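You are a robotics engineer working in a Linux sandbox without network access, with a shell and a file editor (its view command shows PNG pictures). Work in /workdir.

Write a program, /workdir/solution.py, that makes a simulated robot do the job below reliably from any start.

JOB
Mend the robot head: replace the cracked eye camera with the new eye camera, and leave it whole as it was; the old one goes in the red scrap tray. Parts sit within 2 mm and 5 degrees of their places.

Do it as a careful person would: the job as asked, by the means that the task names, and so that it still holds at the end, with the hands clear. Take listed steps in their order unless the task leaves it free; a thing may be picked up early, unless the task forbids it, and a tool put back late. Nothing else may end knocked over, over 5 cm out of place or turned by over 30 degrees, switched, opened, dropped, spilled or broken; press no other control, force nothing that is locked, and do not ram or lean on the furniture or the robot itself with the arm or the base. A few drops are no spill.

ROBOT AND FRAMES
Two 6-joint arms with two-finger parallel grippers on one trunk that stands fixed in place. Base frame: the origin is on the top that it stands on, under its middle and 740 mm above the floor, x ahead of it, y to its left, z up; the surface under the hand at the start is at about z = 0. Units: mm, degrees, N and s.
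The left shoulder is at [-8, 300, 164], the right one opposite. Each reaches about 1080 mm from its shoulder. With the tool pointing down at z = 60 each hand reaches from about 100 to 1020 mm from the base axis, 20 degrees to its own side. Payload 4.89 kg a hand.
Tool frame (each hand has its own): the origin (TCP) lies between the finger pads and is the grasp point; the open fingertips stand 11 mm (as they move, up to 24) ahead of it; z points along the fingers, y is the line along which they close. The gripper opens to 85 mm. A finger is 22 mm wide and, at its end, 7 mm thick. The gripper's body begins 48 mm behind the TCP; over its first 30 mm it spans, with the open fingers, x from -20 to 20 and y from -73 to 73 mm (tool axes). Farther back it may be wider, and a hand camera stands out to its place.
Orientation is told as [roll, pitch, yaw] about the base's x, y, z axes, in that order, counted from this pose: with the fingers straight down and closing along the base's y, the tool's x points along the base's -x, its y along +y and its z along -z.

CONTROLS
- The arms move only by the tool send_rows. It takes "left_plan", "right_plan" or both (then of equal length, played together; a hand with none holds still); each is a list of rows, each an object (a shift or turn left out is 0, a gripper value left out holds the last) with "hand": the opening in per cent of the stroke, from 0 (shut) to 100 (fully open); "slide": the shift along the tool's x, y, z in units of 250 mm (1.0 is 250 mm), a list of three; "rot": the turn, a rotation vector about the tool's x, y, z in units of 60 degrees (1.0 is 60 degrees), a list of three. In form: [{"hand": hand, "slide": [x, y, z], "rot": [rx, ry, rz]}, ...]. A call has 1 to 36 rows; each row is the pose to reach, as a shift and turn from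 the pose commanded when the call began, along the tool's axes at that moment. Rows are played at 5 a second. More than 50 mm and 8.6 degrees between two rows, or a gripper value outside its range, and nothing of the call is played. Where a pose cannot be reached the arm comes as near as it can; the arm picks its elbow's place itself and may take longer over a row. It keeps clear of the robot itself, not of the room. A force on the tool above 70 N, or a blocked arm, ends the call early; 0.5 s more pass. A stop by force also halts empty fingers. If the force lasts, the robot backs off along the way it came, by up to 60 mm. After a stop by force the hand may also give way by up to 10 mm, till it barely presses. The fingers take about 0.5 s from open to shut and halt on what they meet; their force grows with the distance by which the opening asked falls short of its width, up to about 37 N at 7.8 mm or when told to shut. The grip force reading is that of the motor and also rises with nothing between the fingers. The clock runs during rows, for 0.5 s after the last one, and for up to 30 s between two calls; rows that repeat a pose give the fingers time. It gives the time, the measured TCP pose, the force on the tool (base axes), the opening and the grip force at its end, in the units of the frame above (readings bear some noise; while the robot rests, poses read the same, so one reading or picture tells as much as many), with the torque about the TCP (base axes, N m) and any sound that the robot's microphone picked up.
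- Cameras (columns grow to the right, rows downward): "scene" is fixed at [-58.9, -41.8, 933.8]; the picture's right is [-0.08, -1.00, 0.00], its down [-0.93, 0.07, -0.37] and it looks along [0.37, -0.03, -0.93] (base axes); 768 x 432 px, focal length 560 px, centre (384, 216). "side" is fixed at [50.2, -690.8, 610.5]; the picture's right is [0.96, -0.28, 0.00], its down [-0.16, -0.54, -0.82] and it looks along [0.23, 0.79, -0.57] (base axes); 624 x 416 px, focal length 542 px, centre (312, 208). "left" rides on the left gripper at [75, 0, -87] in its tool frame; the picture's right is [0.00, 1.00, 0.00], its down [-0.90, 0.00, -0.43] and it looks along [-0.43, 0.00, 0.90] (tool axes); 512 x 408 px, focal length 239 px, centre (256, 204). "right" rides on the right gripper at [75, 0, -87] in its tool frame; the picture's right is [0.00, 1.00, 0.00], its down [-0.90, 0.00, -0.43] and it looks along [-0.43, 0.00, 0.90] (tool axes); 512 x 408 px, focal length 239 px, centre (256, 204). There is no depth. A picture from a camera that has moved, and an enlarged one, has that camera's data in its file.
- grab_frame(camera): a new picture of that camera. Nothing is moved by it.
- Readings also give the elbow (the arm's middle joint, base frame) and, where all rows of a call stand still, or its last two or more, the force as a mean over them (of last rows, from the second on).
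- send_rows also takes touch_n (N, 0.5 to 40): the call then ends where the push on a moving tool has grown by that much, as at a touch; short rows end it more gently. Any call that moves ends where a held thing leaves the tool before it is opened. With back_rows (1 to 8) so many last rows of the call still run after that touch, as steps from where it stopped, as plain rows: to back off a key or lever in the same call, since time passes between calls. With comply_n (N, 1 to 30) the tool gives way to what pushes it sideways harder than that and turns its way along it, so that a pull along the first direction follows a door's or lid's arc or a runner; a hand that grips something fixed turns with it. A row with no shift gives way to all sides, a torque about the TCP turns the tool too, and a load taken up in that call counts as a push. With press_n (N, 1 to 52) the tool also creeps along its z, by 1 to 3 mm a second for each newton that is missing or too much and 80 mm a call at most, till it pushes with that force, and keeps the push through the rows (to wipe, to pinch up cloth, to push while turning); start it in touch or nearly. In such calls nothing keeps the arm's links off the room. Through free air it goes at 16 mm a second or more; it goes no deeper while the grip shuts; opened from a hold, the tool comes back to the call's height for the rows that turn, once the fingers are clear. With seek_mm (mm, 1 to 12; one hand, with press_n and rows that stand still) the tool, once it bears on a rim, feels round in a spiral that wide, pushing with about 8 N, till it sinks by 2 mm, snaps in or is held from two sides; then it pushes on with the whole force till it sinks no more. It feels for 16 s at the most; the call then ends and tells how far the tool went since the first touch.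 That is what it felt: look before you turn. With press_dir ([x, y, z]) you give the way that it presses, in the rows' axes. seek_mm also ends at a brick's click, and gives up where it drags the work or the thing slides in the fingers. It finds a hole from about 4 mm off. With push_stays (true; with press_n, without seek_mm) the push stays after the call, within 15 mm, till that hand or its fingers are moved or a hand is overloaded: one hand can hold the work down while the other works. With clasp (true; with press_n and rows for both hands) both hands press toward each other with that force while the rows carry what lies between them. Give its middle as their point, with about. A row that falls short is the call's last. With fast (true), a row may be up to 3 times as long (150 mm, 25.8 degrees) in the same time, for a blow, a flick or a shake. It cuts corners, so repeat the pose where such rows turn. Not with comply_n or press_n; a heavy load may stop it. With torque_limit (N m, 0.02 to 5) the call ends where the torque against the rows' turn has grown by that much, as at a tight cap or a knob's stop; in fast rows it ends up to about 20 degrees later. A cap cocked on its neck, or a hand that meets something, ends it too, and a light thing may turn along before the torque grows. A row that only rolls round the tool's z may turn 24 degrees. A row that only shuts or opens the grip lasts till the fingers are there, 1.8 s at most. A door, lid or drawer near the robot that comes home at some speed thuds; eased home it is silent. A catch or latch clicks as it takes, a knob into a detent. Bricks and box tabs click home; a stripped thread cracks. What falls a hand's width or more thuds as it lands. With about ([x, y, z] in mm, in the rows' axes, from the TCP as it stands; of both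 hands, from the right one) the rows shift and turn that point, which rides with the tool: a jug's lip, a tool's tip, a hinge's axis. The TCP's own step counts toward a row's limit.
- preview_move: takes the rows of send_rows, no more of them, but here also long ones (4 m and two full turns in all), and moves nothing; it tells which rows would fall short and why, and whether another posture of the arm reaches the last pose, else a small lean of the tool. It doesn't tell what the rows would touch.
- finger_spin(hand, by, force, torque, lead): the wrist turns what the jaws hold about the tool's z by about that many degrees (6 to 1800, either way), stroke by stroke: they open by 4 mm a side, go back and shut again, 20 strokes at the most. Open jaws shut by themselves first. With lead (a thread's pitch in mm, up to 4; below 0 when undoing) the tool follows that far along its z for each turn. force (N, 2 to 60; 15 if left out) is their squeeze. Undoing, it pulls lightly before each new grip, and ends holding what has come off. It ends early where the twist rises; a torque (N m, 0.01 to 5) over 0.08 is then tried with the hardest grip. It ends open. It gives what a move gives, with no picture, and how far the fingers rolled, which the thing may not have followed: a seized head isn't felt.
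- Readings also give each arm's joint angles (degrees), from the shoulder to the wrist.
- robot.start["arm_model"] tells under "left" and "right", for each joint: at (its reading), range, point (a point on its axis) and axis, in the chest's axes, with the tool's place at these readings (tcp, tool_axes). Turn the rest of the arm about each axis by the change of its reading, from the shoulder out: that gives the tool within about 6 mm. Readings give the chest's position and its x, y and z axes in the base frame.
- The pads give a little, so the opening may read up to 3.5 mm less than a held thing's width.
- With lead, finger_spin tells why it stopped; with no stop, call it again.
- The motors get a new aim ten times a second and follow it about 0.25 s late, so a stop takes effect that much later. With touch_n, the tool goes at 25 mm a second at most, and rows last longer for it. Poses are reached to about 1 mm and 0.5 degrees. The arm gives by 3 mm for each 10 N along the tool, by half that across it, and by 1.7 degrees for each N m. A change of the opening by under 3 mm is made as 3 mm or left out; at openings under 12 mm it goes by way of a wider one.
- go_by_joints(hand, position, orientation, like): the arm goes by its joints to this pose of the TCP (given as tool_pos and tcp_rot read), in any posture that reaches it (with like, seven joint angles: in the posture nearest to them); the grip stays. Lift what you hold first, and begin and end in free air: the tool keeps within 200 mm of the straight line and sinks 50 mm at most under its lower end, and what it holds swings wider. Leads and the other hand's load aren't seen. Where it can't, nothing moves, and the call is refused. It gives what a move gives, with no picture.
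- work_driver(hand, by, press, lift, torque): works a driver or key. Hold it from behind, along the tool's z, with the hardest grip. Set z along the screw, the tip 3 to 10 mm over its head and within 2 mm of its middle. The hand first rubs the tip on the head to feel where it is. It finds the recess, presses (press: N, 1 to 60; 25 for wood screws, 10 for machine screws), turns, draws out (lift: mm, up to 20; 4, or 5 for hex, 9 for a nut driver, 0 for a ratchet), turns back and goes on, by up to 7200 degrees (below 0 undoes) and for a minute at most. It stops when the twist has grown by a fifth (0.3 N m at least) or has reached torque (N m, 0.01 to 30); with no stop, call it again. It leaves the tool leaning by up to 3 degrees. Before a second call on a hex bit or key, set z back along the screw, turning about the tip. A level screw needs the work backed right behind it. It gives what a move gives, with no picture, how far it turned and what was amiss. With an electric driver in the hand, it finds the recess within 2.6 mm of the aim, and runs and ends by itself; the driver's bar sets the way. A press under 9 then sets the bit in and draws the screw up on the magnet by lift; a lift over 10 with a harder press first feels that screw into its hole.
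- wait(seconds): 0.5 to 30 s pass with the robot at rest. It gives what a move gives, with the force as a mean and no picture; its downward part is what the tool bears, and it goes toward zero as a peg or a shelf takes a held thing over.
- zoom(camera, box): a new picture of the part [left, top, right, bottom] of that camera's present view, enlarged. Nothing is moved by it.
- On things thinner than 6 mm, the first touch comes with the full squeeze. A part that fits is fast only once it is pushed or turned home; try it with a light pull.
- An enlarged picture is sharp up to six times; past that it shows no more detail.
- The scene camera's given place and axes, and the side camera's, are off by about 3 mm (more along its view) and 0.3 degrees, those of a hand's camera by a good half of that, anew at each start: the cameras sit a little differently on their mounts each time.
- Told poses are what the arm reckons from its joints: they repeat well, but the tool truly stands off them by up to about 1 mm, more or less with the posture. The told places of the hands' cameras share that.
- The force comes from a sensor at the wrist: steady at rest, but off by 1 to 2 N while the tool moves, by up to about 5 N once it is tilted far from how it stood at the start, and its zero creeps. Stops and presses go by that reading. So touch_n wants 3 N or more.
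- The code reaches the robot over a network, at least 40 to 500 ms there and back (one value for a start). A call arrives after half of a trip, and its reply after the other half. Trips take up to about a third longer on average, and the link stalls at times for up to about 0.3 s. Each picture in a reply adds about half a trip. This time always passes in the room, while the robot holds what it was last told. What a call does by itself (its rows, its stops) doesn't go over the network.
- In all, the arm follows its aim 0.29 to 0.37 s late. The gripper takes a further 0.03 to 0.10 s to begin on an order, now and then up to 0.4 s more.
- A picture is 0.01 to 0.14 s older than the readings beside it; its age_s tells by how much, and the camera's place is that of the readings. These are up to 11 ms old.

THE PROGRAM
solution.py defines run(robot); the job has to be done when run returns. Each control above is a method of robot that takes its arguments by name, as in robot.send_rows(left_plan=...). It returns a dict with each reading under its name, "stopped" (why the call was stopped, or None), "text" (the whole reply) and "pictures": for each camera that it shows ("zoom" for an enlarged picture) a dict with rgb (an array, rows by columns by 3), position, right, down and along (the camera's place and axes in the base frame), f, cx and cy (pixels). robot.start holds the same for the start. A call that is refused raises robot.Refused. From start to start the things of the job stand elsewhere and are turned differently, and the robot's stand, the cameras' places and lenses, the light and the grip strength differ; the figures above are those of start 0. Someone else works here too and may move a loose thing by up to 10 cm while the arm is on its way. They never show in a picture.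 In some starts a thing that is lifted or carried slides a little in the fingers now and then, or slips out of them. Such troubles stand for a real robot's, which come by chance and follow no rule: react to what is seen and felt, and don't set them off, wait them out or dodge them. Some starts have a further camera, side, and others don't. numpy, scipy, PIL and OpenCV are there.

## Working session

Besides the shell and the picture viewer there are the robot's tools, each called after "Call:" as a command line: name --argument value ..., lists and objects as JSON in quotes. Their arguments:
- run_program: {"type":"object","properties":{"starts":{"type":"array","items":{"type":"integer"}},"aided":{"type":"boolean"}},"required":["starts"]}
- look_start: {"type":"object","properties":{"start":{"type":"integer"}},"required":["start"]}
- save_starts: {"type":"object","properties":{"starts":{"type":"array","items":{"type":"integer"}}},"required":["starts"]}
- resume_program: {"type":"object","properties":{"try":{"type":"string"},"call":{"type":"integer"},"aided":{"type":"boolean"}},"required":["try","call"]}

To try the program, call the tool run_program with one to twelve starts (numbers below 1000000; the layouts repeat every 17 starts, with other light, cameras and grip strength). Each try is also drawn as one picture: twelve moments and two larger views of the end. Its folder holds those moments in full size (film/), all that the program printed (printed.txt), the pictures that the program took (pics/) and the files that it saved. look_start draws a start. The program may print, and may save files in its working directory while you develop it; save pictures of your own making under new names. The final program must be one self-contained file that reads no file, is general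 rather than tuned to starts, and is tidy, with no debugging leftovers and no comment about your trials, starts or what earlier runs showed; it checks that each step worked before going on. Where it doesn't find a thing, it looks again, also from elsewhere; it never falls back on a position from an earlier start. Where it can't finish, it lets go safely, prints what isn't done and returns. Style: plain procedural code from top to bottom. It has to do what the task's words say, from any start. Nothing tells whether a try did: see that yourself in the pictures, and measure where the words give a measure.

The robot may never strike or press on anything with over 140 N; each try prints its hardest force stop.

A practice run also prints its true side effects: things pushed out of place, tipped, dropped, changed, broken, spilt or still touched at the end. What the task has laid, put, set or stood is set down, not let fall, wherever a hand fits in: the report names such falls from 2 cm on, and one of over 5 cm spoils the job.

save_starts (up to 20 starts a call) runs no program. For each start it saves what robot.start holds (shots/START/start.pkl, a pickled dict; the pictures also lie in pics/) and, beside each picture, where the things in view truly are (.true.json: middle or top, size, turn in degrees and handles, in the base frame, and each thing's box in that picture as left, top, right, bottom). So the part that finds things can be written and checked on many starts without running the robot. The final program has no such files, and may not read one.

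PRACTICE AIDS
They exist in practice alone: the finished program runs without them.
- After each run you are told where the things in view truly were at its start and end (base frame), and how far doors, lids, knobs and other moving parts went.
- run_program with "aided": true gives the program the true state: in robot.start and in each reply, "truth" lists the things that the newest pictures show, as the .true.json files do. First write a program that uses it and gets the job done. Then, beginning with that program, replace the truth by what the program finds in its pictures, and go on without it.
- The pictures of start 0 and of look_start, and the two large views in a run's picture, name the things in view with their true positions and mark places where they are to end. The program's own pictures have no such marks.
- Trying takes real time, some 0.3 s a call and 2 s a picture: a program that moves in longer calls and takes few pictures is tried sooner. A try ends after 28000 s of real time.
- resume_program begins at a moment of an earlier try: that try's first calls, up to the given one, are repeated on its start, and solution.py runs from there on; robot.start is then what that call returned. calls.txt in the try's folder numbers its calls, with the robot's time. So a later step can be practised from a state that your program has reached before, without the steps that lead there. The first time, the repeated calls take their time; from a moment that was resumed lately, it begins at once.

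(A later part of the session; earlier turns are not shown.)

```bash
cd /workdir && cat src/a_geometry.py src/b_things.py
```

```text
"""Mend the robot head: take it apart, swap the cracked eye camera and put it together again.

The right arm does the work.  Every thing is a set of convex solids; it is found in the hand camera's
pictures by its colours and then measured by its edges.  Lengths are in mm, poses are 4 x 4 matrices.
"""
import functools
import itertools
import types

import cv2
import numpy as np
from scipy import ndimage
from scipy.spatial import ConvexHull
from scipy.spatial.transform import Rotation

# ---------------------------------------------------------------- poses

UP = np.array([0.0, 0, 1])


def frame(place=(0, 0, 0), axes=np.eye(3)):
    pose = np.eye(4)
    pose[:3, :3], pose[:3, 3] = axes, place
    return pose


def shift(x, y, z):
    return frame((x, y, z))


def turn(axes, degrees):
    return frame(axes=Rotation.from_euler(axes, degrees, degrees=True).as_matrix())


def twist(step):
    """The pose of a shift (first three values) and a rotation vector in radians (last three)."""
    return frame(step[:3], Rotation.from_rotvec(step[3:]).as_matrix())


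def untwist(pose):
    return np.r_[pose[:3, 3], Rotation.from_matrix(pose[:3, :3]).as_rotvec()]


def inverse(pose):
    return frame(-pose[:3, :3].T @ pose[:3, 3], pose[:3, :3].T)


def apply(pose, points):
    return np.asarray(points, float) @ pose[:3, :3].T + pose[:3, 3]


def norm(vectors):
    return np.linalg.norm(vectors, axis=-1)


def unit(vectors):
    return vectors / np.maximum(norm(vectors), 1e-9)[..., None]


def apart(a, b):
    """Distance and angle (degrees) between two poses."""
    step = untwist(inverse(a) @ b)
    return norm(step[:3]), np.degrees(norm(step[3:]))


def tilt(pose):
    return np.degrees(np.arccos(np.clip(pose[2, 2], -1, 1)))


def heading(pose):
    return np.degrees(np.arctan2(pose[1, 0] - pose[0, 1], pose[0, 0] + pose[1, 1]))


# ---------------------------------------------------------------- shapes

WOOD, GREEN, RED, ORANGE, GOLD, BLUE, DARK, LIGHT, DIM, UNSEEN = range(10)


def rectangle(width, depth, front=0.0, back=0.0):
    """Outline of a rectangle whose front (-y) and back corners are rounded."""
    points = []
    for quarter, radius in enumerate((back, back, front, front)):
        middle = (np.array([width, depth]) / 2 - radius) * [(1, 1), (-1, 1), (-1, -1), (1, -1)][quarter]
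        angles = np.radians(90 * quarter + np.linspace(0, 90, 7 if radius else 1))
        points += list(middle + radius * np.c_[np.cos(angles), np.sin(angles)])
    return np.array(points)


def circle(diameter):
    angles = np.radians(np.arange(0, 360, 15))
    return diameter / 2 * np.c_[np.cos(angles), np.sin(angles)]


def solid(points, colour, trust=1.0):
    """A convex solid.  Its edges count in a fit with the weight trust."""
    hull = ConvexHull(points)
    edges = [(*sorted(set(hull.simplices[i]) & set(hull.simplices[j])), i, j)
             for i, others in enumerate(hull.neighbors) for j in others
             if i < j and hull.equations[i, :3] @ hull.equations[j, :3] < 0.9999]
    return dict(corners=np.array(points, float), colour=colour, trust=trust,
                faces=hull.simplices, normals=hull.equations[:, :3],
                planes=np.unique(hull.equations.round(5), axis=0),
                edges=[(a, b, hull.equations[i, :3], hull.equations[j, :3]) for a, b, i, j in edges])


def prism(outline, low, high, colour, at=np.eye(4), trust=1.0):
    points = [(x, y, z) for z in (low, high) for x, y in outline]
    return solid(apply(at, points), colour, trust)


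def edge_points(solids, spacing):
    """Points along the solids' edges, each with its direction, its two faces' normals and a weight."""
    rows = []
    for body in solids:
        for a, b, first, second in body['edges']:
            start, along = body['corners'][a], body['corners'][b] - body['corners'][a]
            count = int(np.ceil(norm(along) / spacing)) if norm(along) > 0.6 and body['trust'] else 0
            rows += [(*(start + along * (k + 0.5) / count), *unit(along), *first, *second,
                      body['trust'] * norm(along) / spacing / count) for k in range(count)]
    rows = np.array(rows).reshape(-1, 13)
    return dict(points=rows[:, :3], along=rows[:, 3:6], first=rows[:, 6:9], second=rows[:, 9:12],
                weight=rows[:, 12])


def skin_points(shape, count):
    """Points spread over the outer faces, each with its normal and colour; rare colours get more of them."""
    dice, rows = np.random.default_rng(0), []
    for body in shape['solids']:
        corners = body['corners'][body['faces']]
        area = norm(np.cross(corners[:, 1] - corners[:, 0], corners[:, 2] - corners[:, 0])) / 2
        faces = dice.choice(len(area), int(area.sum() / shape['radius'] ** 2 * 3 * count) + 1, p=area / area.sum())
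        points = np.einsum('nk,nkj->nj', dice.dirichlet(np.ones(3), len(faces)), corners[faces])
        rows.append(np.c_[points, body['normals'][faces], np.full(len(faces), body['colour'])])
    rows = dice.permutation(np.vstack(rows))
    rows = rows[distance_to(rows[:, :3] + 0.05 * rows[:, 3:6], shape, np.eye(4)) > 0.02]
    groups = [rows[rows[:, 6] == colour] for colour in np.unique(rows[:, 6])]
    shares = np.array([len(group) for group in groups]) ** 0.6
    rows = np.vstack([group[:int(count * share / shares.sum())] for group, share in zip(groups, shares)])
    rows = dice.permutation(rows)
    return dict(skin=rows[:, :3], normals=rows[:, 3:6], colours=rows[:, 6].astype(int))


def model(solids, spacing=None):
    """A shape made of solids; with a spacing also the points by which it is found and measured."""
    corners = np.vstack([body['corners'] for body in solids])
    middle = (corners.min(0) + corners.max(0)) / 2
    shape = dict(solids=solids, corners=corners, middle=middle, radius=norm(corners - middle).max())
    if spacing:
        shape.update(edge_points(solids, spacing), **skin_points(shape, 300 * spacing))
    return shape


def hidden(points, eye, shape, pose):
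    """Which points the shape at that pose hides from the eye."""
    points, eye = apply(inverse(pose), points), apply(inverse(pose), eye)
    rays, length = unit(eye - points), norm(eye - points)
    covered = np.zeros(len(points), bool)
    for body in shape['solids']:
        normals, offsets = body['planes'][:, :3], body['planes'][:, 3]
        height, slope = points @ normals.T + offsets + 0.04, rays @ normals.T
        reach = -height / np.where(np.abs(slope) < 1e-9, 1e-9, slope)
        enter = np.where(slope <= -1e-9, reach, 0).max(1).clip(0)
        covered |= np.where(slope > -1e-9, reach, np.inf).min(1).clip(None, length) > enter
    return covered


def distance_to(points, shape, pose):
    """A lower bound of each point's distance to the shape at that pose; below zero inside it."""
    points = apply(inverse(pose), points)
    return np.min([(points @ body['planes'][:, :3].T + body['planes'][:, 3]).max(1)
                   for body in shape['solids']], axis=0)


# ---------------------------------------------------------------- the things of the job

# The head's frame lies on the table under the middle of the cap, with the snout toward -y.  The eye's frame
# lies in the middle of its body, the ear's at the root of its peg and the cap's in the middle of its rim.
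FACING = turn('x', 90)
SEATS = {'cap': shift(0, 0, 71.7),
         'left ear': shift(33, 22, 112.2), 'right ear': shift(-33, 22, 112.2),
         'left eye': shift(21, -28, 92.4), 'right eye': shift(-21, -28, 92.4)}
KNOB = shift(0, -12, 40)
NODDING = shift(0, -13, -1) @ turn('x', 32.5)  # An eye that stands on its blades may tip onto the rim of its lens.


def mirrored(half):
    return [(side * x, *rest) for side in (-1, 1) for x, *rest in half]


def eye_solids(cracked):
    solids = [prism(rectangle(23.6, 17.4), -11.2, 11.2, DARK), prism(circle(17.3), 8.7, 20.9, DARK, FACING)]
    solids += [prism(rectangle(1.3, 8.8), -19.4, -11.2, GOLD, shift(x, 0, 0)) for x in (-6.5, 6.5)]
    if cracked:
        cross = [prism(rectangle(14.6, 2.1), 11.4, 11.5, LIGHT, turn('z', angle), 0.3) for angle in (-41, 41)]
        return solids + cross + [prism(rectangle(19.2, 14.5), 11.2, 11.4, RED),
                                 prism(circle(12.9), 20.9, 21.1, LIGHT, FACING, 0)]
    return solids + [prism(circle(12.9), 20.9, 21.1, BLUE, FACING), prism(circle(6.1), 21.1, 21.2, DARK, FACING)]


def ear_solids():
    patch = mirrored([(8.15, 5.35), (8.15, 11.6), (0.35, 30.3)])
    return [prism(mirrored([(14.7, 0), (14.7, 12.1), (2.1, 40.7)]), -6.15, 6.15, DARK, FACING),
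            prism(patch, 6.15, 6.35, ORANGE, FACING), prism(patch, -6.35, -6.15, ORANGE, FACING),
            prism(rectangle(8.9, 5.85), -12.2, 0, DARK)]


def cap_solids():
    knob = [(x, y, z) for diameter, z in ((40, 0), (40, 17), (36.5, 19.6)) for x, y in circle(diameter)]
    solids = [prism(rectangle(104, 92, 15, 26), 0, 40, LIGHT), solid(apply(KNOB, knob), DARK),
              prism(rectangle(98, 86, 12, 23), -0.1, 0, DIM)]
    for side in (-1, 1):
        solids += [prism(circle(18.7), 39.8, 40.1, DARK, shift(33 * side, 22, 0)),
                   prism(rectangle(24, 1.2), 31, 34, ORANGE, shift(21 * side, -46.6, 0), 0.3)]
    return solids


def base_solids():
    snout = mirrored([(x, y, z) for x, y in ((26.7, -46), (19.5, -101)) for z in (50.8, 70.3)])
    solids = [prism(rectangle(129.8, 133, 13, 13), 0, 11.5, DARK, shift(0, -7.6, 0), 0.5),
              prism(circle(60), 11.5, 34.4, DARK, trust=0),
              prism(rectangle(103.5, 91.5, 14, 25.6), 34.4, 71.5, DARK, trust=0.5),
              solid(snout, LIGHT, 0.2), prism(rectangle(15, 8), 64, 72, DARK, shift(0, -98, 0), 0),
              prism(rectangle(44, 30), 71.5, 73.3, GREEN, shift(0, 2, 0)),
              prism(rectangle(12, 12), 73.3, 74.8, DARK, shift(0, 2, 0))]
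    for side in (-1, 1):
        post, socket = shift(33 * side, 22, 0), shift(21 * side, -28, 0)
        solids += [prism(circle(18.3), 71.5, 111.8, DARK, post), prism(rectangle(9.3, 6.3), 111.8, 112, DARK, post),
                   prism(rectangle(24, 18), 71.5, 81.2, LIGHT, socket)]
        solids += [prism(rectangle(1.9, 9.4), 81.2, 81.3, DARK, socket @ shift(x, 0, 0)) for x in (-6.5, 6.5)]
    return solids


def board_solids():
    return [prism(rectangle(109.5, 95), 0, 10.6, GREEN, shift(0, -2.7, 0)),
            prism(rectangle(26, 20), 10.6, 19.8, LIGHT, shift(0, -8, 0)),
            prism(rectangle(110, 5), 0, 26.5, LIGHT, shift(0, 47.3, 0))]


def tray_solids():
    solids = [prism(rectangle(118, 88, 8, 8), 0, 4, RED, trust=0)]
    for quarter, (length, out) in enumerate([(62, 50), (47, 65)] * 2):
        wall = mirrored([(length - inset, out - inset - depth, z)
                         for inset, z in ((5, 0), (0, 28)) for depth in (0, 3)])
        solids.append(solid(apply(turn('z', 90 * quarter), wall), RED))
    return solids


def leaflet_solids():
    sheet = mirrored([(210, y + back, z) for y, z in ((-96.5, 0), (46, 265)) for back in (0, 3)])
    return [solid(sheet, LIGHT), solid(mirrored([(200, -90, 0), (200, 0, 170), (200, 96.5, 0)]), LIGHT, 0)]


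def moved_solids(solids, pose):
    return [solid(apply(pose, body['corners']), body['colour'], body['trust']) for body in solids]


EAR, CAP = model(ear_solids(), 2), model(cap_solids(), 4)
GOOD_EYE, CRACKED_EYE = model(eye_solids(False), 2), model(eye_solids(True), 2)
SHAPES = {'left ear': EAR, 'right ear': EAR, 'cap': CAP, 'new eye': GOOD_EYE, 'sound eye': GOOD_EYE,
          'cracked eye': CRACKED_EYE, 'board': model(board_solids(), 4), 'tray': model(tray_solids(), 4),
          'leaflet': model(leaflet_solids(), 6)}


@functools.cache
def head_model(fitted):
    """The head with the given (part, seat) pairs in place."""
    solids = base_solids()
    for part, seat in fitted:
        solids += moved_solids(SHAPES[part]['solids'], SEATS[seat])
    return model(solids, 4)


# ---------------------------------------------------------------- the gripper


def tip_reach(gap):
    """How far the fingertips stand ahead of the TCP at this opening."""
    return np.sqrt(57 ** 2 - (gap / 2 - 5) ** 2) - 32


@functools.cache
def finger_model(gap):
    """What the gripper hides from its own camera, a little enlarged."""
    tip, inner = tip_reach(gap), gap / 2
    solids = [prism(circle(80), -142, -65, DARK)]
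    for side in (-1, 1):
        links = ((inner + 3, tip - 38), (inner + 22, tip - 32), (inner + 34, tip - 50), (66, -70), (5, -70))
        solids += [prism(rectangle(24.5, 8.4), tip - 39, tip + 1.2, DARK, shift(0, side * (inner + 3.7), 0)),
                   prism(rectangle(18, 10), tip - 60, tip - 4, DARK, shift(0, side * (inner + 10), 0)),
                   solid(mirrored([(21, side * y, z) for y, z in links]), DARK)]
    return model(solids)
```

Call:
run_program --starts '[100,101,102,103,104,105]'

```text
start 100: the program ran to its end; ended at 421 s after 349 calls; force stops 0; side effects: none; picture: runs/031_start100/film.png
truly, at the start (base frame, mm): robot head middle [186.0, -117.0, 56.0], turned -127.0 degrees; skull cap middle [205.0, -130.0, 101.0], turned -127.0 degrees; eye camera middle [190.0, -93.0, 89.0], turned -127.0 degrees; eye camera middle [252.0, -285.0, 23.0], turned 91.0 degrees; pointed ear middle [242.0, -117.0, 127.0], turned -127.0 degrees; pointed ear middle [202.0, -170.0, 127.0], turned -127.0 degrees; cracked eye camera middle [165.0, -127.0, 89.0], turned -127.0 degrees; head scrap top [194.0, 163.0, 4.0], turned -84.0 degrees; head leaflet middle [530.0, -73.0, 133.0], turned -77.0 degrees; red scrap tray middle [194.0, 163.0, 14.0], turned -84.0 degrees; spare eye board middle [239.0, -336.0, 14.0], turned -98.0 degrees
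truly, at the end (base frame, mm): robot head middle [186.0, -117.0, 56.0], turned -127.0 degrees; skull cap middle [205.0, -130.0, 101.0], turned -127.0 degrees; eye camera middle [190.0, -93.0, 89.0], turned -127.0 degrees; eye camera middle [165.0, -127.0, 90.0], turned -127.0 degrees; pointed ear middle [242.0, -117.0, 127.0], turned -127.0 degrees; pointed ear middle [202.0, -170.0, 127.0], turned -127.0 degrees; cracked eye camera middle [196.0, 162.0, 16.0], turned -80.0 degrees; head scrap top [194.0, 163.0, 4.0], turned -84.0 degrees; spare eye board middle [239.0, -336.0, 14.0], turned -98.0 degrees; head leaflet middle [530.0, -73.0, 133.0], turned -77.0 degrees; red scrap tray middle [194.0, 163.0, 14.0], turned -84.0 degrees
The head is mended and the cracked eye is in the tray.

start 101: the program ran to its end; ended at 454 s after 807 calls; force stops 0; side effects: none; picture: runs/031_start101/film.png
truly, at the start (base frame, mm): robot head middle [348.0, -124.0, 56.0], turned -90.0 degrees; skull cap middle [371.0, -124.0, 101.0], turned -90.0 degrees; eye camera middle [337.0, -103.0, 89.0], turned -90.0 degrees; eye camera middle [219.0, -345.0, 15.0], turned -137.0 degrees; pointed ear middle [393.0, -91.0, 127.0], turned -90.0 degrees; pointed ear middle [393.0, -157.0, 127.0], turned -90.0 degrees; cracked eye camera middle [337.0, -145.0, 89.0], turned -90.0 degrees; head scrap top [248.0, 169.0, 4.0], turned -77.0 degrees; leg controller chassis middle [590.0, -50.0, 645.0], turned 0.0 degrees; spare eye board middle [291.0, -267.0, 14.0], turned -94.0 degrees; red blade fuse middle [528.0, -262.0, 628.0], turned -90.0 degrees; head leaflet middle [604.0, -71.0, 133.0], turned -88.0 degrees; green blade fuse middle [528.0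, -206.0, 628.0], turned -90.0 degrees; fuse and relay board middle [590.0, -290.0, 614.0], turned -90.0 degrees; red processor module middle [615.0, -218.0, 624.0], turned -90.0 degrees; red scrap tray middle [248.0, 169.0, 14.0], turned -77.0 degrees
truly, at the end (base frame, mm): robot head middle [348.0, -124.0, 56.0], turned -90.0 degrees; skull cap middle [371.0, -124.0, 101.0], turned -90.0 degrees; eye camera middle [337.0, -103.0, 89.0], turned -90.0 degrees; eye camera middle [338.0, -145.0, 89.0], turned -90.0 degrees; pointed ear middle [393.0, -91.0, 127.0], turned -90.0 degrees; pointed ear middle [393.0, -157.0, 127.0], turned -89.0 degrees; cracked eye camera middle [236.0, 166.0, 16.0], turned -80.0 degrees; head scrap top [248.0, 169.0, 4.0], turned -77.0 degrees; spare eye board middle [291.0, -267.0, 14.0], turned -94.0 degrees; red scrap tray middle [248.0, 169.0, 14.0], turned -77.0 degrees; head leaflet middle [604.0, -71.0, 133.0], turned -88.0 degrees; red blade fuse middle [528.0, -262.0, 628.0], turned -90.0 degrees; green blade fuse middle [528.0, -206.0, 628.0], turned -90.0 degrees
Trouble: there is no place to set the new eye down.
The head is mended and the cracked eye is in the tray.

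start 102: the program ran to its end; ended at 560 s after 372 calls; force stops 0; side effects: none; picture: runs/031_start102/film.png
truly, at the start (base frame, mm): robot head middle [233.0, -79.0, 56.0], turned -137.0 degrees; skull cap middle [248.0, -96.0, 101.0], turned -137.0 degrees; eye camera middle [241.0, -56.0, 89.0], turned -137.0 degrees; eye camera middle [221.0, -233.0, 14.0], turned 172.0 degrees; pointed ear middle [288.0, -89.0, 127.0], turned -137.0 degrees; pointed ear middle [239.0, -134.0, 127.0], turned -137.0 degrees; cracked eye camera middle [210.0, -85.0, 89.0], turned -137.0 degrees; head scrap top [284.0, 137.0, 4.0], turned -87.0 degrees; head leaflet middle [583.0, -33.0, 133.0], turned -82.0 degrees; spare eye board middle [283.0, -278.0, 14.0], turned -98.0 degrees; red scrap tray middle [284.0, 137.0, 14.0], turned -87.0 degrees
truly, at the end (base frame, mm): robot head middle [233.0, -79.0, 56.0], turned -137.0 degrees; skull cap middle [249.0, -95.0, 101.0], turned -137.0 degrees; eye camera middle [241.0, -56.0, 89.0], turned -137.0 degrees; eye camera middle [210.0, -85.0, 89.0], turned -137.0 degrees; pointed ear middle [288.0, -89.0, 127.0], turned -137.0 degrees; pointed ear middle [239.0, -134.0, 127.0], turned -138.0 degrees; cracked eye camera middle [277.0, 145.0, 16.0], turned -140.0 degrees; head scrap top [284.0, 137.0, 4.0], turned -87.0 degrees; spare eye board middle [283.0, -278.0, 14.0], turned -98.0 degrees; red scrap tray middle [284.0, 137.0, 14.0], turned -87.0 degrees; head leaflet middle [583.0, -33.0, 133.0], turned -82.0 degrees
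The head is mended and the cracked eye is in the tray.

start 103: the program ran to its end; ended at 450 s after 362 calls; force stops 0; side effects: none; picture: runs/031_start103/film.png
truly, at the start (base frame, mm): robot head middle [174.0, -3.0, 56.0], turned -105.0 degrees; skull cap middle [196.0, -9.0, 101.0], turned -105.0 degrees; eye camera middle [169.0, 20.0, 89.0], turned -105.0 degrees; eye camera middle [192.0, -218.0, 23.0], turned -139.0 degrees; pointed ear middle [226.0, 17.0, 127.0], turned -105.0 degrees; pointed ear middle [209.0, -47.0, 127.0], turned -105.0 degrees; cracked eye camera middle [158.0, -21.0, 89.0], turned -105.0 degrees; head scrap top [246.0, 233.0, 4.0], turned -121.0 degrees; head leaflet middle [545.0, 61.0, 133.0], turned -87.0 degrees; red scrap tray middle [246.0, 233.0, 14.0], turned -121.0 degrees; spare eye board middle [227.0, -175.0, 14.0], turned -118.0 degrees; purple motor card middle [482.0, 209.0, 635.0], turned -90.0 degrees; purple motor card middle [482.0, 265.0, 635.0], turned -90.0 degrees; motor card board middle [540.0, 240.0, 614.0], turned -90.0 degrees; purple motor card middle [482.0, 153.0, 635.0], turned -90.0 degrees; purple motor card middle [482.0, 321.0, 635.0], turned -90.0 degrees
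truly, at the end (base frame, mm): robot head middle [174.0, -3.0, 56.0], turned -105.0 degrees; skull cap middle [197.0, -9.0, 101.0], turned -105.0 degrees; eye camera middle [169.0, 20.0, 89.0], turned -105.0 degrees; eye camera middle [158.0, -21.0, 89.0], turned -105.0 degrees; pointed ear middle [226.0, 17.0, 127.0], turned -105.0 degrees; pointed ear middle [209.0, -47.0, 127.0], turned -105.0 degrees; cracked eye camera middle [230.0, 235.0, 16.0], turned -100.0 degrees; head scrap top [246.0, 233.0, 4.0], turned -121.0 degrees; spare eye board middle [227.0, -175.0, 14.0], turned -118.0 degrees; head leaflet middle [545.0, 61.0, 133.0], turned -87.0 degrees; red scrap tray middle [246.0, 233.0, 14.0], turned -121.0 degrees; motor card board middle [540.0, 240.0, 614.0], turned -90.0 degrees; purple motor card middle [482.0, 321.0, 635.0], turned -90.0 degrees; purple motor card middle [482.0, 265.0, 635.0], turned -90.0 degrees; orange clamp bar middle [548.0, 240.0, 623.0], turned -90.0 degrees; purple motor card middle [482.0, 209.0, 635.0], turned -90.0 degrees
The head is mended and the cracked eye is in the tray.

start 104: the program ran to its end; ended at 522 s after 391 calls; force stops 0; side effects: none; picture: runs/031_start104/film.png
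truly, at the start (base frame, mm): robot head middle [265.0, -45.0, 56.0], turned -116.0 degrees; skull cap middle [286.0, -55.0, 101.0], turned -116.0 degrees; eye camera middle [265.0, -21.0, 89.0], turned -116.0 degrees; eye camera middle [223.0, -304.0, 23.0], turned 72.0 degrees; pointed ear middle [320.0, -35.0, 127.0], turned -116.0 degrees; pointed ear middle [291.0, -94.0, 127.0], turned -116.0 degrees; cracked eye camera middle [246.0, -58.0, 89.0], turned -116.0 degrees; head scrap top [220.0, 160.0, 4.0], turned -84.0 degrees; head leaflet middle [532.0, -27.0, 133.0], turned -79.0 degrees; red scrap tray middle [220.0, 160.0, 14.0], turned -84.0 degrees; motor card board middle [540.0, 140.0, 614.0], turned -90.0 degrees; purple motor card middle [482.0, 165.0, 635.0], turned -90.0 degrees; purple motor card middle [482.0, 221.0, 635.0], turned -90.0 degrees; spare eye board middle [206.0, -352.0, 14.0], turned -104.0 degrees
truly, at the end (base frame, mm): robot head middle [266.0, -45.0, 56.0], turned -117.0 degrees; skull cap middle [286.0, -55.0, 101.0], turned -117.0 degrees; eye camera middle [265.0, -21.0, 89.0], turned -117.0 degrees; eye camera middle [246.0, -59.0, 89.0], turned -116.0 degrees; pointed ear middle [321.0, -35.0, 127.0], turned -117.0 degrees; pointed ear middle [291.0, -94.0, 127.0], turned -117.0 degrees; cracked eye camera middle [203.0, 162.0, 16.0], turned -100.0 degrees; head scrap top [220.0, 160.0, 4.0], turned -84.0 degrees; spare eye board middle [206.0, -352.0, 14.0], turned -104.0 degrees; red scrap tray middle [220.0, 160.0, 14.0], turned -84.0 degrees; head leaflet middle [532.0, -27.0, 133.0], turned -79.0 degrees; purple motor card middle [482.0, 221.0, 635.0], turned -90.0 degrees; motor card board middle [540.0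, 140.0, 614.0], turned -90.0 degrees; purple motor card middle [482.0, 165.0, 635.0], turned -90.0 degrees
The head is mended and the cracked eye is in the tray.

start 105: the program ran to its end; ended at 694 s after 507 calls; force stops 0; side effects: none; picture: runs/031_start105/film.png
truly, at the start (base frame, mm): robot head middle [248.0, -67.0, 56.0], turned -45.0 degrees; skull cap middle [265.0, -51.0, 101.0], turned -45.0 degrees; eye camera middle [226.0, -60.0, 89.0], turned -45.0 degrees; eye camera middle [203.0, -220.0, 15.0], turned -163.0 degrees; pointed ear middle [257.0, -12.0, 127.0], turned -45.0 degrees; pointed ear middle [304.0, -58.0, 127.0], turned -45.0 degrees; cracked eye camera middle [256.0, -89.0, 89.0], turned -45.0 degrees; head scrap top [244.0, 135.0, 4.0], turned -94.0 degrees; purple motor card middle [532.0, 103.0, 635.0], turned -90.0 degrees; motor card board middle [590.0, 190.0, 614.0], turned -90.0 degrees; spare eye board middle [283.0, -244.0, 14.0], turned -89.0 degrees; leg controller chassis middle [590.0, -50.0, 645.0], turned 0.0 degrees; orange clamp bar middle [598.0, 190.0, 623.0], turned -90.0 degrees; head leaflet middle [587.0, -121.0, 133.0], turned -78.0 degrees; green blade fuse middle [528.0, -206.0, 628.0], turned -90.0 degrees; red blade fuse middle [528.0, -262.0, 628.0], turned -90.0 degrees
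truly, at the end (base frame, mm): robot head middle [248.0, -67.0, 56.0], turned -45.0 degrees; skull cap middle [265.0, -50.0, 101.0], turned -45.0 degrees; eye camera middle [226.0, -60.0, 89.0], turned -45.0 degrees; eye camera middle [256.0, -89.0, 89.0], turned -45.0 degrees; pointed ear middle [257.0, -12.0, 127.0], turned 136.0 degrees; pointed ear middle [304.0, -58.0, 127.0], turned -45.0 degrees; cracked eye camera middle [237.0, 125.0, 16.0], turned -40.0 degrees; head scrap top [244.0, 135.0, 4.0], turned -94.0 degrees; spare eye board middle [283.0, -244.0, 14.0], turned -89.0 degrees; red scrap tray middle [244.0, 135.0, 14.0], turned -94.0 degrees; head leaflet middle [587.0, -121.0, 133.0], turned -78.0 degrees; motor card board middle [590.0, 190.0, 614.0], turned -90.0 degrees; orange clamp bar middle [598.0, 190.0, 623.0], turned -90.0 degrees; purple motor card middle [532.0, 103.0, 635.0], turned -90.0 degrees; red blade fuse middle [528.0, -262.0, 628.0], turned -90.0 degrees; green blade fuse middle [528.0, -206.0, 628.0], turned -90.0 degrees
Trouble: the right ear slipped out of the fingers.
Trouble: the right ear slipped out of the fingers.
The head is mended and the cracked eye is in the tray.
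```

```bash
cd /workdir && ls runs/031_start101 && awk '{print $2,$3}' runs/031_start101/calls.txt | head -3; head -30 runs/031_start101/calls.txt | cut -c1-160; grep -c preview runs/031_start101/calls.txt; grep -vn preview runs/031_start101/calls.txt | sed -n 30,75p | cut -c1-140
```

```text
calls.txt
film
film.png
pics
printed.txt
solution.py
5.3 s
7.0 s
7.0 s
1 5.3 s send_rows
2 7.0 s send_rows
3 7.0 s preview_move
4 7.1 s preview_move
5 8.2 s send_rows
6 8.2 s grab_frame
7 8.3 s preview_move
8 8.4 s preview_move
9 10.3 s send_rows
10 10.3 s grab_frame
11 10.4 s preview_move
12 10.5 s preview_move
13 12.4 s send_rows
14 12.4 s grab_frame
15 15.0 s preview_move
16 15.0 s preview_move
17 17.3 s send_rows
18 17.4 s zoom
19 17.5 s preview_move
20 17.6 s preview_move
21 20.5 s send_rows
22 20.5 s zoom
23 20.7 s preview_move
24 20.8 s preview_move
25 23.6 s send_rows
26 23.7 s zoom
27 23.9 s preview_move
28 23.9 s preview_move
29 26.0 s send_rows
30 26.1 s zoom
527
53:53 59.0 s send_rows
54:54 59.0 s zoom
508:508 96.1 s send_rows
509:509 101.6 s send_rows
512:512 102.8 s send_rows
513:513 106.1 s send_rows
514:514 106.2 s grab_frame
517:517 108.8 s send_rows
518:518 108.8 s grab_frame
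521:521 111.5 s send_rows
522:522 111.5 s grab_frame
527:527 115.5 s send_rows
528:528 121.9 s send_rows
529:529 121.9 s grab_frame
530:530 122.0 s zoom
531:531 123.8 s send_rows
532:532 127.5 s send_rows
533:533 129.0 s send_rows
534:534 131.3 s send_rows
535:535 131.3 s zoom
539:539 133.9 s send_rows
540:540 136.8 s send_rows
541:541 136.9 s zoom
542:542 139.2 s send_rows
543:543 139.2 s zoom
544:544 139.4 s zoom
545:545 141.2 s send_rows
546:546 142.7 s send_rows
547:547 144.2 s send_rows
548:548 145.1 s send_rows
549:549 146.0 s send_rows
550:550 146.9 s send_rows
551:551 147.8 s send_rows
552:552 148.7 s send_rows
553:553 149.5 s send_rows
554:554 150.4 s send_rows
555:555 151.3 s send_rows
556:556 153.2 s send_rows
560:560 154.7 s send_rows
561:561 157.2 s send_rows
562:562 163.4 s send_rows
563:563 163.4 s grab_frame
564:564 163.5 s zoom
565:565 165.4 s send_rows
566:566 169.0 s send_rows
567:567 170.5 s send_rows
```

View /workdir/runs/031_start105/film.png

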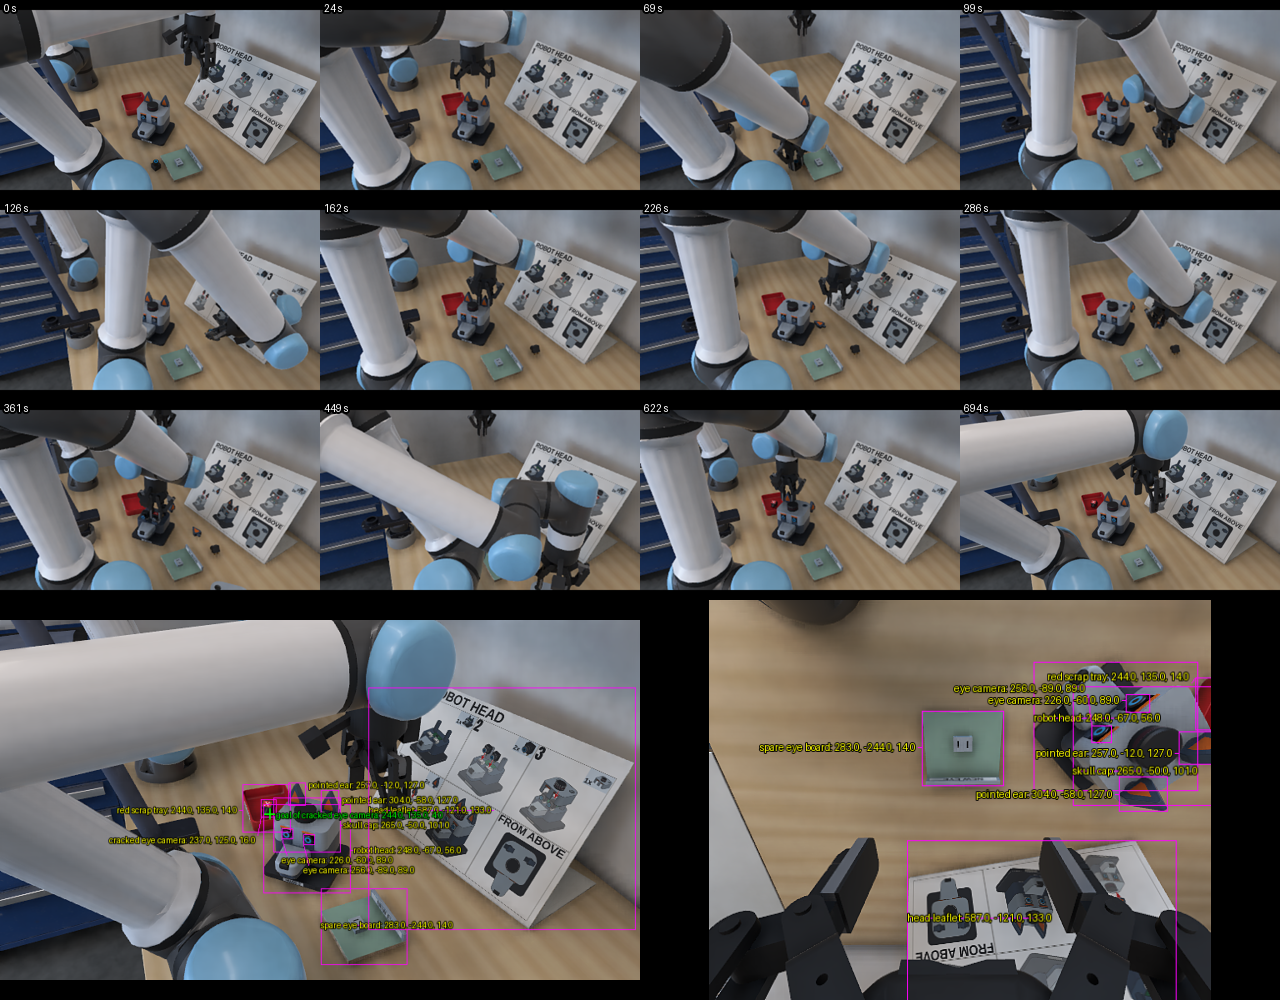

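Call:
run_program --starts '[106,107,108,109,110,111]'

```text
start 106: the program ran to its end; ended at 544 s after 494 calls; force stops 0; side effects: none; picture: runs/032_start106/film.png
truly, at the start (base frame, mm): robot head middle [213.0, -54.0, 56.0], turned -61.0 degrees; skull cap middle [233.0, -43.0, 101.0], turned -61.0 degrees; eye camera middle [193.0, -41.0, 89.0], turned -61.0 degrees; eye camera middle [198.0, -292.0, 23.0], turned 51.0 degrees; pointed ear middle [236.0, -3.0, 127.0], turned -61.0 degrees; pointed ear middle [269.0, -61.0, 127.0], turned -61.0 degrees; cracked eye camera middle [214.0, -78.0, 89.0], turned -61.0 degrees; head scrap top [203.0, 149.0, 4.0], turned -90.0 degrees; head leaflet middle [544.0, -207.0, 133.0], turned -81.0 degrees; spare eye board middle [238.0, -290.0, 14.0], turned -87.0 degrees; red scrap tray middle [203.0, 149.0, 14.0], turned -90.0 degrees
truly, at the end (base frame, mm): robot head middle [213.0, -54.0, 56.0], turned -61.0 degrees; skull cap middle [233.0, -43.0, 101.0], turned -61.0 degrees; eye camera middle [193.0, -41.0, 89.0], turned -61.0 degrees; eye camera middle [214.0, -78.0, 89.0], turned -61.0 degrees; pointed ear middle [236.0, -3.0, 127.0], turned -60.0 degrees; pointed ear middle [269.0, -61.0, 127.0], turned -61.0 degrees; cracked eye camera middle [191.0, 143.0, 16.0], turned -60.0 degrees; head scrap top [203.0, 149.0, 4.0], turned -90.0 degrees; spare eye board middle [238.0, -290.0, 14.0], turned -87.0 degrees; head leaflet middle [544.0, -207.0, 133.0], turned -81.0 degrees; red scrap tray middle [203.0, 149.0, 14.0], turned -90.0 degrees
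The head is mended and the cracked eye is in the tray.

start 107: the program ran to its end; ended at 567 s after 467 calls; force stops 0; side effects: none; picture: runs/032_start107/film.png
truly, at the start (base frame, mm): robot head middle [255.0, -108.0, 56.0], turned -159.0 degrees; skull cap middle [264.0, -129.0, 101.0], turned -159.0 degrees; eye camera middle [271.0, -90.0, 89.0], turned -159.0 degrees; eye camera middle [182.0, -321.0, 23.0], turned -155.0 degrees; pointed ear middle [302.0, -138.0, 127.0], turned -159.0 degrees; pointed ear middle [241.0, -162.0, 127.0], turned -159.0 degrees; cracked eye camera middle [232.0, -105.0, 89.0], turned -159.0 degrees; head scrap top [205.0, 128.0, 4.0], turned -100.0 degrees; head leaflet middle [524.0, -111.0, 133.0], turned -83.0 degrees; red scrap tray middle [205.0, 128.0, 14.0], turned -100.0 degrees; fuse and relay board middle [540.0, -340.0, 614.0], turned -90.0 degrees; spare eye board middle [230.0, -311.0, 14.0], turned -79.0 degrees
truly, at the end (base frame, mm): robot head middle [255.0, -108.0, 56.0], turned -159.0 degrees; skull cap middle [264.0, -129.0, 101.0], turned -159.0 degrees; eye camera middle [271.0, -90.0, 89.0], turned -159.0 degrees; eye camera middle [232.0, -105.0, 89.0], turned -159.0 degrees; pointed ear middle [302.0, -138.0, 127.0], turned -159.0 degrees; pointed ear middle [241.0, -162.0, 127.0], turned -159.0 degrees; cracked eye camera middle [202.0, 140.0, 16.0], turned -160.0 degrees; head scrap top [205.0, 128.0, 4.0], turned -100.0 degrees; spare eye board middle [230.0, -311.0, 14.0], turned -79.0 degrees; head leaflet middle [524.0, -111.0, 133.0], turned -83.0 degrees; red scrap tray middle [205.0, 128.0, 14.0], turned -100.0 degrees; fuse and relay board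 middle [540.0, -340.0, 614.0], turned -90.0 degrees
Trouble: the new eye slipped out of the fingers.
The head is mended and the cracked eye is in the tray.

start 108: the program ran to its end; ended at 525 s after 378 calls; force stops 0; side effects: none; picture: runs/032_start108/film.png
truly, at the start (base frame, mm): robot head middle [212.0, 7.0, 56.0], turned -151.0 degrees; skull cap middle [223.0, -13.0, 101.0], turned -151.0 degrees; eye camera middle [225.0, 27.0, 89.0], turned -151.0 degrees; eye camera middle [194.0, -224.0, 23.0], turned -41.0 degrees; pointed ear middle [262.0, -16.0, 127.0], turned -151.0 degrees; pointed ear middle [205.0, -48.0, 127.0], turned -151.0 degrees; cracked eye camera middle [188.0, 7.0, 89.0], turned -151.0 degrees; head scrap top [222.0, 225.0, 4.0], turned -83.0 degrees; head leaflet middle [541.0, -76.0, 133.0], turned -87.0 degrees; red scrap tray middle [222.0, 225.0, 14.0], turned -83.0 degrees; spare eye board middle [221.0, -250.0, 14.0], turned -93.0 degrees; leg controller chassis middle [540.0, 0.0, 645.0], turned 0.0 degrees
truly, at the end (base frame, mm): robot head middle [212.0, 7.0, 56.0], turned -151.0 degrees; skull cap middle [223.0, -13.0, 101.0], turned -151.0 degrees; eye camera middle [225.0, 27.0, 89.0], turned -151.0 degrees; eye camera middle [188.0, 7.0, 89.0], turned -151.0 degrees; pointed ear middle [263.0, -16.0, 127.0], turned -151.0 degrees; pointed ear middle [205.0, -48.0, 127.0], turned -151.0 degrees; cracked eye camera middle [217.0, 235.0, 16.0], turned -160.0 degrees; head scrap top [222.0, 225.0, 4.0], turned -83.0 degrees; spare eye board middle [221.0, -250.0, 14.0], turned -93.0 degrees; red scrap tray middle [222.0, 225.0, 14.0], turned -83.0 degrees; head leaflet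 middle [541.0, -76.0, 133.0], turned -87.0 degrees
The head is mended and the cracked eye is in the tray.

start 109: the program ran to its end; ended at 791 s after 562 calls; force stops 0; side effects: none; picture: runs/032_start109/film.png
truly, at the start (base frame, mm): robot head middle [239.0, -4.0, 56.0], turned -92.0 degrees; skull cap middle [262.0, -4.0, 101.0], turned -92.0 degrees; eye camera middle [131.0, -263.0, 13.0], turned -161.0 degrees; pointed ear middle [285.0, 28.0, 127.0], turned -92.0 degrees; pointed ear middle [283.0, -38.0, 127.0], turned -92.0 degrees; head scrap top [153.0, 168.0, 4.0], turned -68.0 degrees; head leaflet middle [523.0, -4.0, 133.0], turned -87.0 degrees; spare eye board middle [199.0, -217.0, 14.0], turned -83.0 degrees; motor card board middle [490.0, 240.0, 614.0], turned -90.0 degrees; purple motor card middle [432.0, 321.0, 635.0], turned -90.0 degrees; purple motor card middle [432.0, 265.0, 635.0], turned -90.0 degrees; leg controller chassis middle [490.0, 0.0, 645.0], turned 0.0 degrees; fuse and relay board middle [490.0, -240.0, 614.0], turned -90.0 degrees; red scrap tray middle [153.0, 168.0, 14.0], turned -68.0 degrees
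truly, at the end (base frame, mm): robot head middle [239.0, -4.0, 56.0], turned -92.0 degrees; skull cap middle [262.0, -4.0, 101.0], turned -93.0 degrees; eye camera middle [227.0, -24.0, 89.0], turned -92.0 degrees; pointed ear middle [285.0, 28.0, 127.0], turned -93.0 degrees; pointed ear middle [283.0, -38.0, 127.0], turned -92.0 degrees; cracked eye camera middle [154.0, 166.0, 16.0], turned 60.0 degrees; head scrap top [153.0, 168.0, 4.0], turned -68.0 degrees; spare eye board middle [199.0, -217.0, 14.0], turned -83.0 degrees; motor card board middle [490.0, 240.0, 614.0], turned -90.0 degrees; head leaflet middle [523.0, -4.0, 133.0], turned -87.0 degrees; purple motor card middle [432.0, 321.0, 635.0], turned -90.0 degrees; purple motor card middle [432.0, 265.0, 635.0], turned -90.0 degrees; red scrap tray middle [153.0, 168.0, 14.0], turned -68.0 degrees; fuse and relay board middle [490.0, -240.0, 614.0], turned -90.0 degrees
Trouble: the right ear slipped out of the fingers.
Trouble: the arm cannot get there.
The head is mended and the cracked eye is in the tray.

start 110: the program ran to its end; ended at 560 s after 441 calls; force stops 0; side effects: none; picture: runs/032_start110/film.png
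truly, at the start (base frame, mm): robot head middle [235.0, -32.0, 56.0], turned -82.0 degrees; skull cap middle [258.0, -29.0, 101.0], turned -82.0 degrees; eye camera middle [221.0, -12.0, 89.0], turned -82.0 degrees; eye camera middle [313.0, -244.0, 23.0], turned -96.0 degrees; pointed ear middle [275.0, 7.0, 127.0], turned -82.0 degrees; pointed ear middle [284.0, -58.0, 127.0], turned -82.0 degrees; cracked eye camera middle [227.0, -54.0, 89.0], turned -82.0 degrees; head scrap top [295.0, 139.0, 4.0], turned -101.0 degrees; green blade fuse middle [528.0, -206.0, 628.0], turned -90.0 degrees; red blade fuse middle [528.0, -262.0, 628.0], turned -90.0 degrees; leg controller chassis middle [590.0, -50.0, 645.0], turned 0.0 degrees; fuse and relay board middle [590.0, -290.0, 614.0], turned -90.0 degrees; red processor module middle [615.0, -218.0, 624.0], turned -90.0 degrees; red scrap tray middle [295.0, 139.0, 14.0], turned -101.0 degrees; spare eye board middle [295.0, -276.0, 14.0], turned -90.0 degrees; head leaflet middle [582.0, -29.0, 133.0], turned -93.0 degrees
truly, at the end (base frame, mm): robot head middle [235.0, -32.0, 56.0], turned -82.0 degrees; skull cap middle [258.0, -29.0, 101.0], turned -82.0 degrees; eye camera middle [221.0, -12.0, 89.0], turned -82.0 degrees; eye camera middle [227.0, -54.0, 89.0], turned -82.0 degrees; pointed ear middle [275.0, 7.0, 127.0], turned -82.0 degrees; pointed ear middle [284.0, -58.0, 127.0], turned -82.0 degrees; cracked eye camera middle [285.0, 137.0, 16.0], turned -80.0 degrees; head scrap top [295.0, 139.0, 4.0], turned -101.0 degrees; spare eye board middle [295.0, -276.0, 14.0], turned -90.0 degrees; red scrap tray middle [295.0, 139.0, 14.0], turned -101.0 degrees; head leaflet middle [582.0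, -29.0, 133.0], turned -93.0 degrees; red blade fuse middle [528.0, -262.0, 628.0], turned -90.0 degrees; green blade fuse middle [528.0, -206.0, 628.0], turned -90.0 degrees
Trouble: the new eye is not where it was.
The head is mended and the cracked eye is in the tray.

start 111: the program ran to its end; ended at 644 s after 396 calls; force stops 0; side effects: none; picture: runs/032_start111/film.png
truly, at the start (base frame, mm): robot head middle [233.0, -57.0, 56.0], turned -72.0 degrees; skull cap middle [255.0, -50.0, 101.0], turned -72.0 degrees; eye camera middle [216.0, -40.0, 89.0], turned -72.0 degrees; eye camera middle [210.0, -201.0, 23.0], turned -137.0 degrees; pointed ear middle [265.0, -12.0, 127.0], turned -72.0 degrees; pointed ear middle [286.0, -75.0, 127.0], turned -72.0 degrees; cracked eye camera middle [229.0, -80.0, 89.0], turned -72.0 degrees; head scrap top [160.0, 203.0, 4.0], turned -76.0 degrees; head leaflet middle [500.0, -131.0, 133.0], turned -95.0 degrees; spare eye board middle [199.0, -227.0, 14.0], turned -83.0 degrees; red scrap tray middle [160.0, 203.0, 14.0], turned -76.0 degrees; leg controller chassis middle [490.0, -50.0, 645.0], turned 0.0 degrees; green blade fuse middle [428.0, -206.0, 628.0], turned -90.0 degrees; red blade fuse middle [428.0, -262.0, 628.0], turned -90.0 degrees; red processor module middle [515.0, -218.0, 624.0], turned -90.0 degrees; fuse and relay board middle [490.0, -290.0, 614.0], turned -90.0 degrees
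truly, at the end (base frame, mm): robot head middle [233.0, -57.0, 56.0], turned -72.0 degrees; skull cap middle [255.0, -50.0, 101.0], turned -72.0 degrees; eye camera middle [216.0, -40.0, 89.0], turned -72.0 degrees; eye camera middle [229.0, -80.0, 89.0], turned -72.0 degrees; pointed ear middle [266.0, -12.0, 127.0], turned -72.0 degrees; pointed ear middle [286.0, -75.0, 127.0], turned -72.0 degrees; cracked eye camera middle [163.0, 202.0, 16.0], turned 60.0 degrees; head scrap top [160.0, 203.0, 4.0], turned -76.0 degrees; spare eye board middle [199.0, -227.0, 14.0], turned -83.0 degrees; head leaflet middle [500.0, -131.0, 133.0], turned -95.0 degrees; red scrap tray middle [160.0, 203.0, 14.0], turned -76.0 degrees; red blade fuse middle [428.0, -262.0, 628.0], turned -90.0 degrees; green blade fuse middle [428.0, -206.0, 628.0], turned -90.0 degrees; yellow blade fuse middle [428.0, -318.0, 628.0], turned -90.0 degrees; fuse and relay board middle [490.0, -290.0, 614.0], turned -90.0 degrees; orange blade fuse middle [428.0, -374.0, 628.0], turned -90.0 degrees
The head is mended and the cracked eye is in the tray.
```

View /workdir/runs/032_start109/film.png

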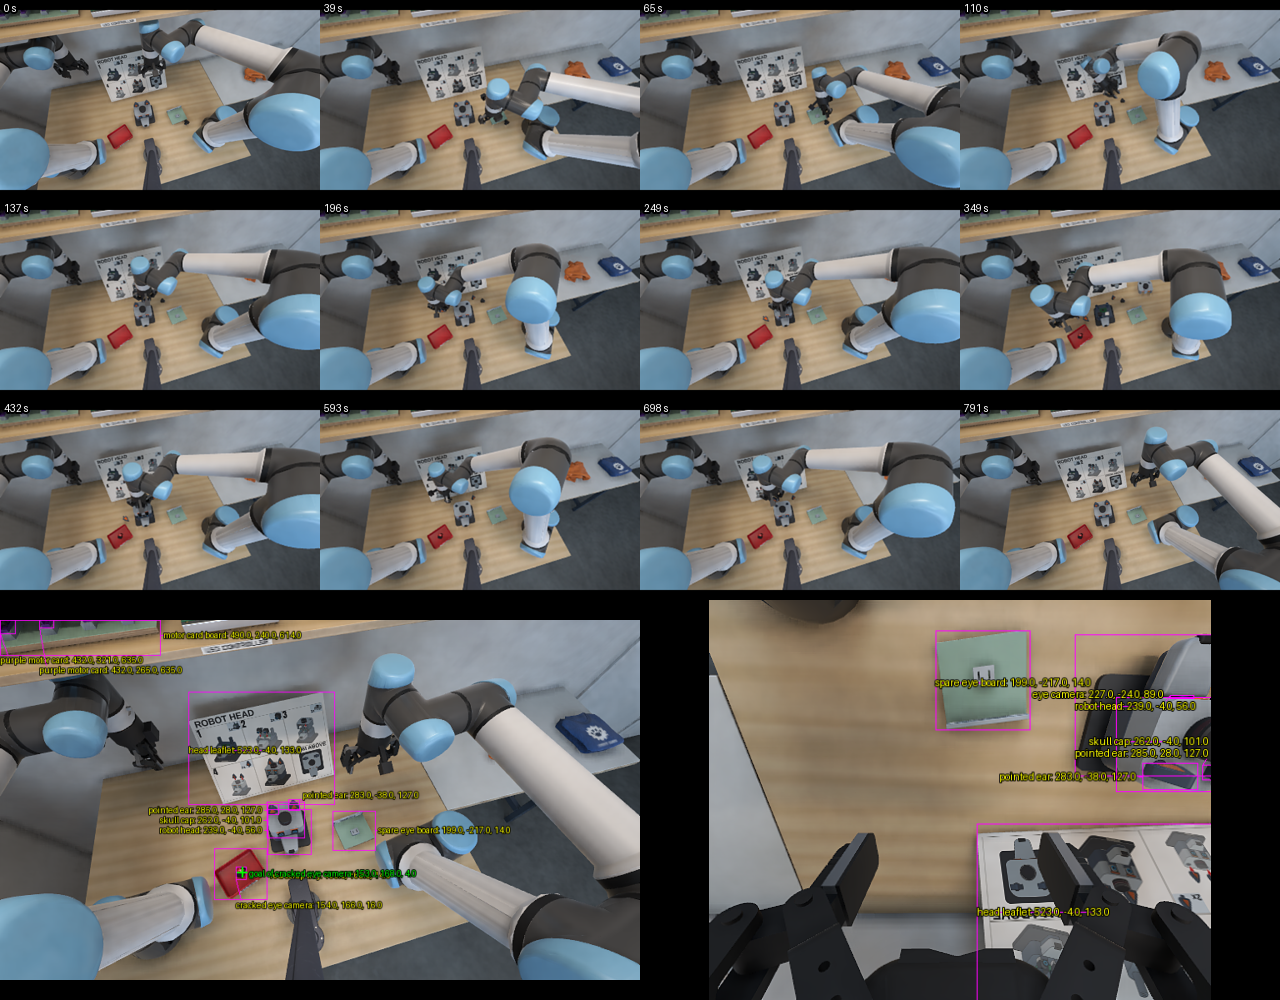

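```bash
cd /workdir && ls runs/032_start109/pics | tail -12; ls runs/032_start109/pics | wc -l
```

```text
582_zoom.json
582_zoom.png
584_zoom.json
584_zoom.png
585_zoom.json
585_zoom.png
599_zoom.json
599_zoom.png
600_zoom.json
600_zoom.png
608_zoom.json
608_zoom.png
220
```

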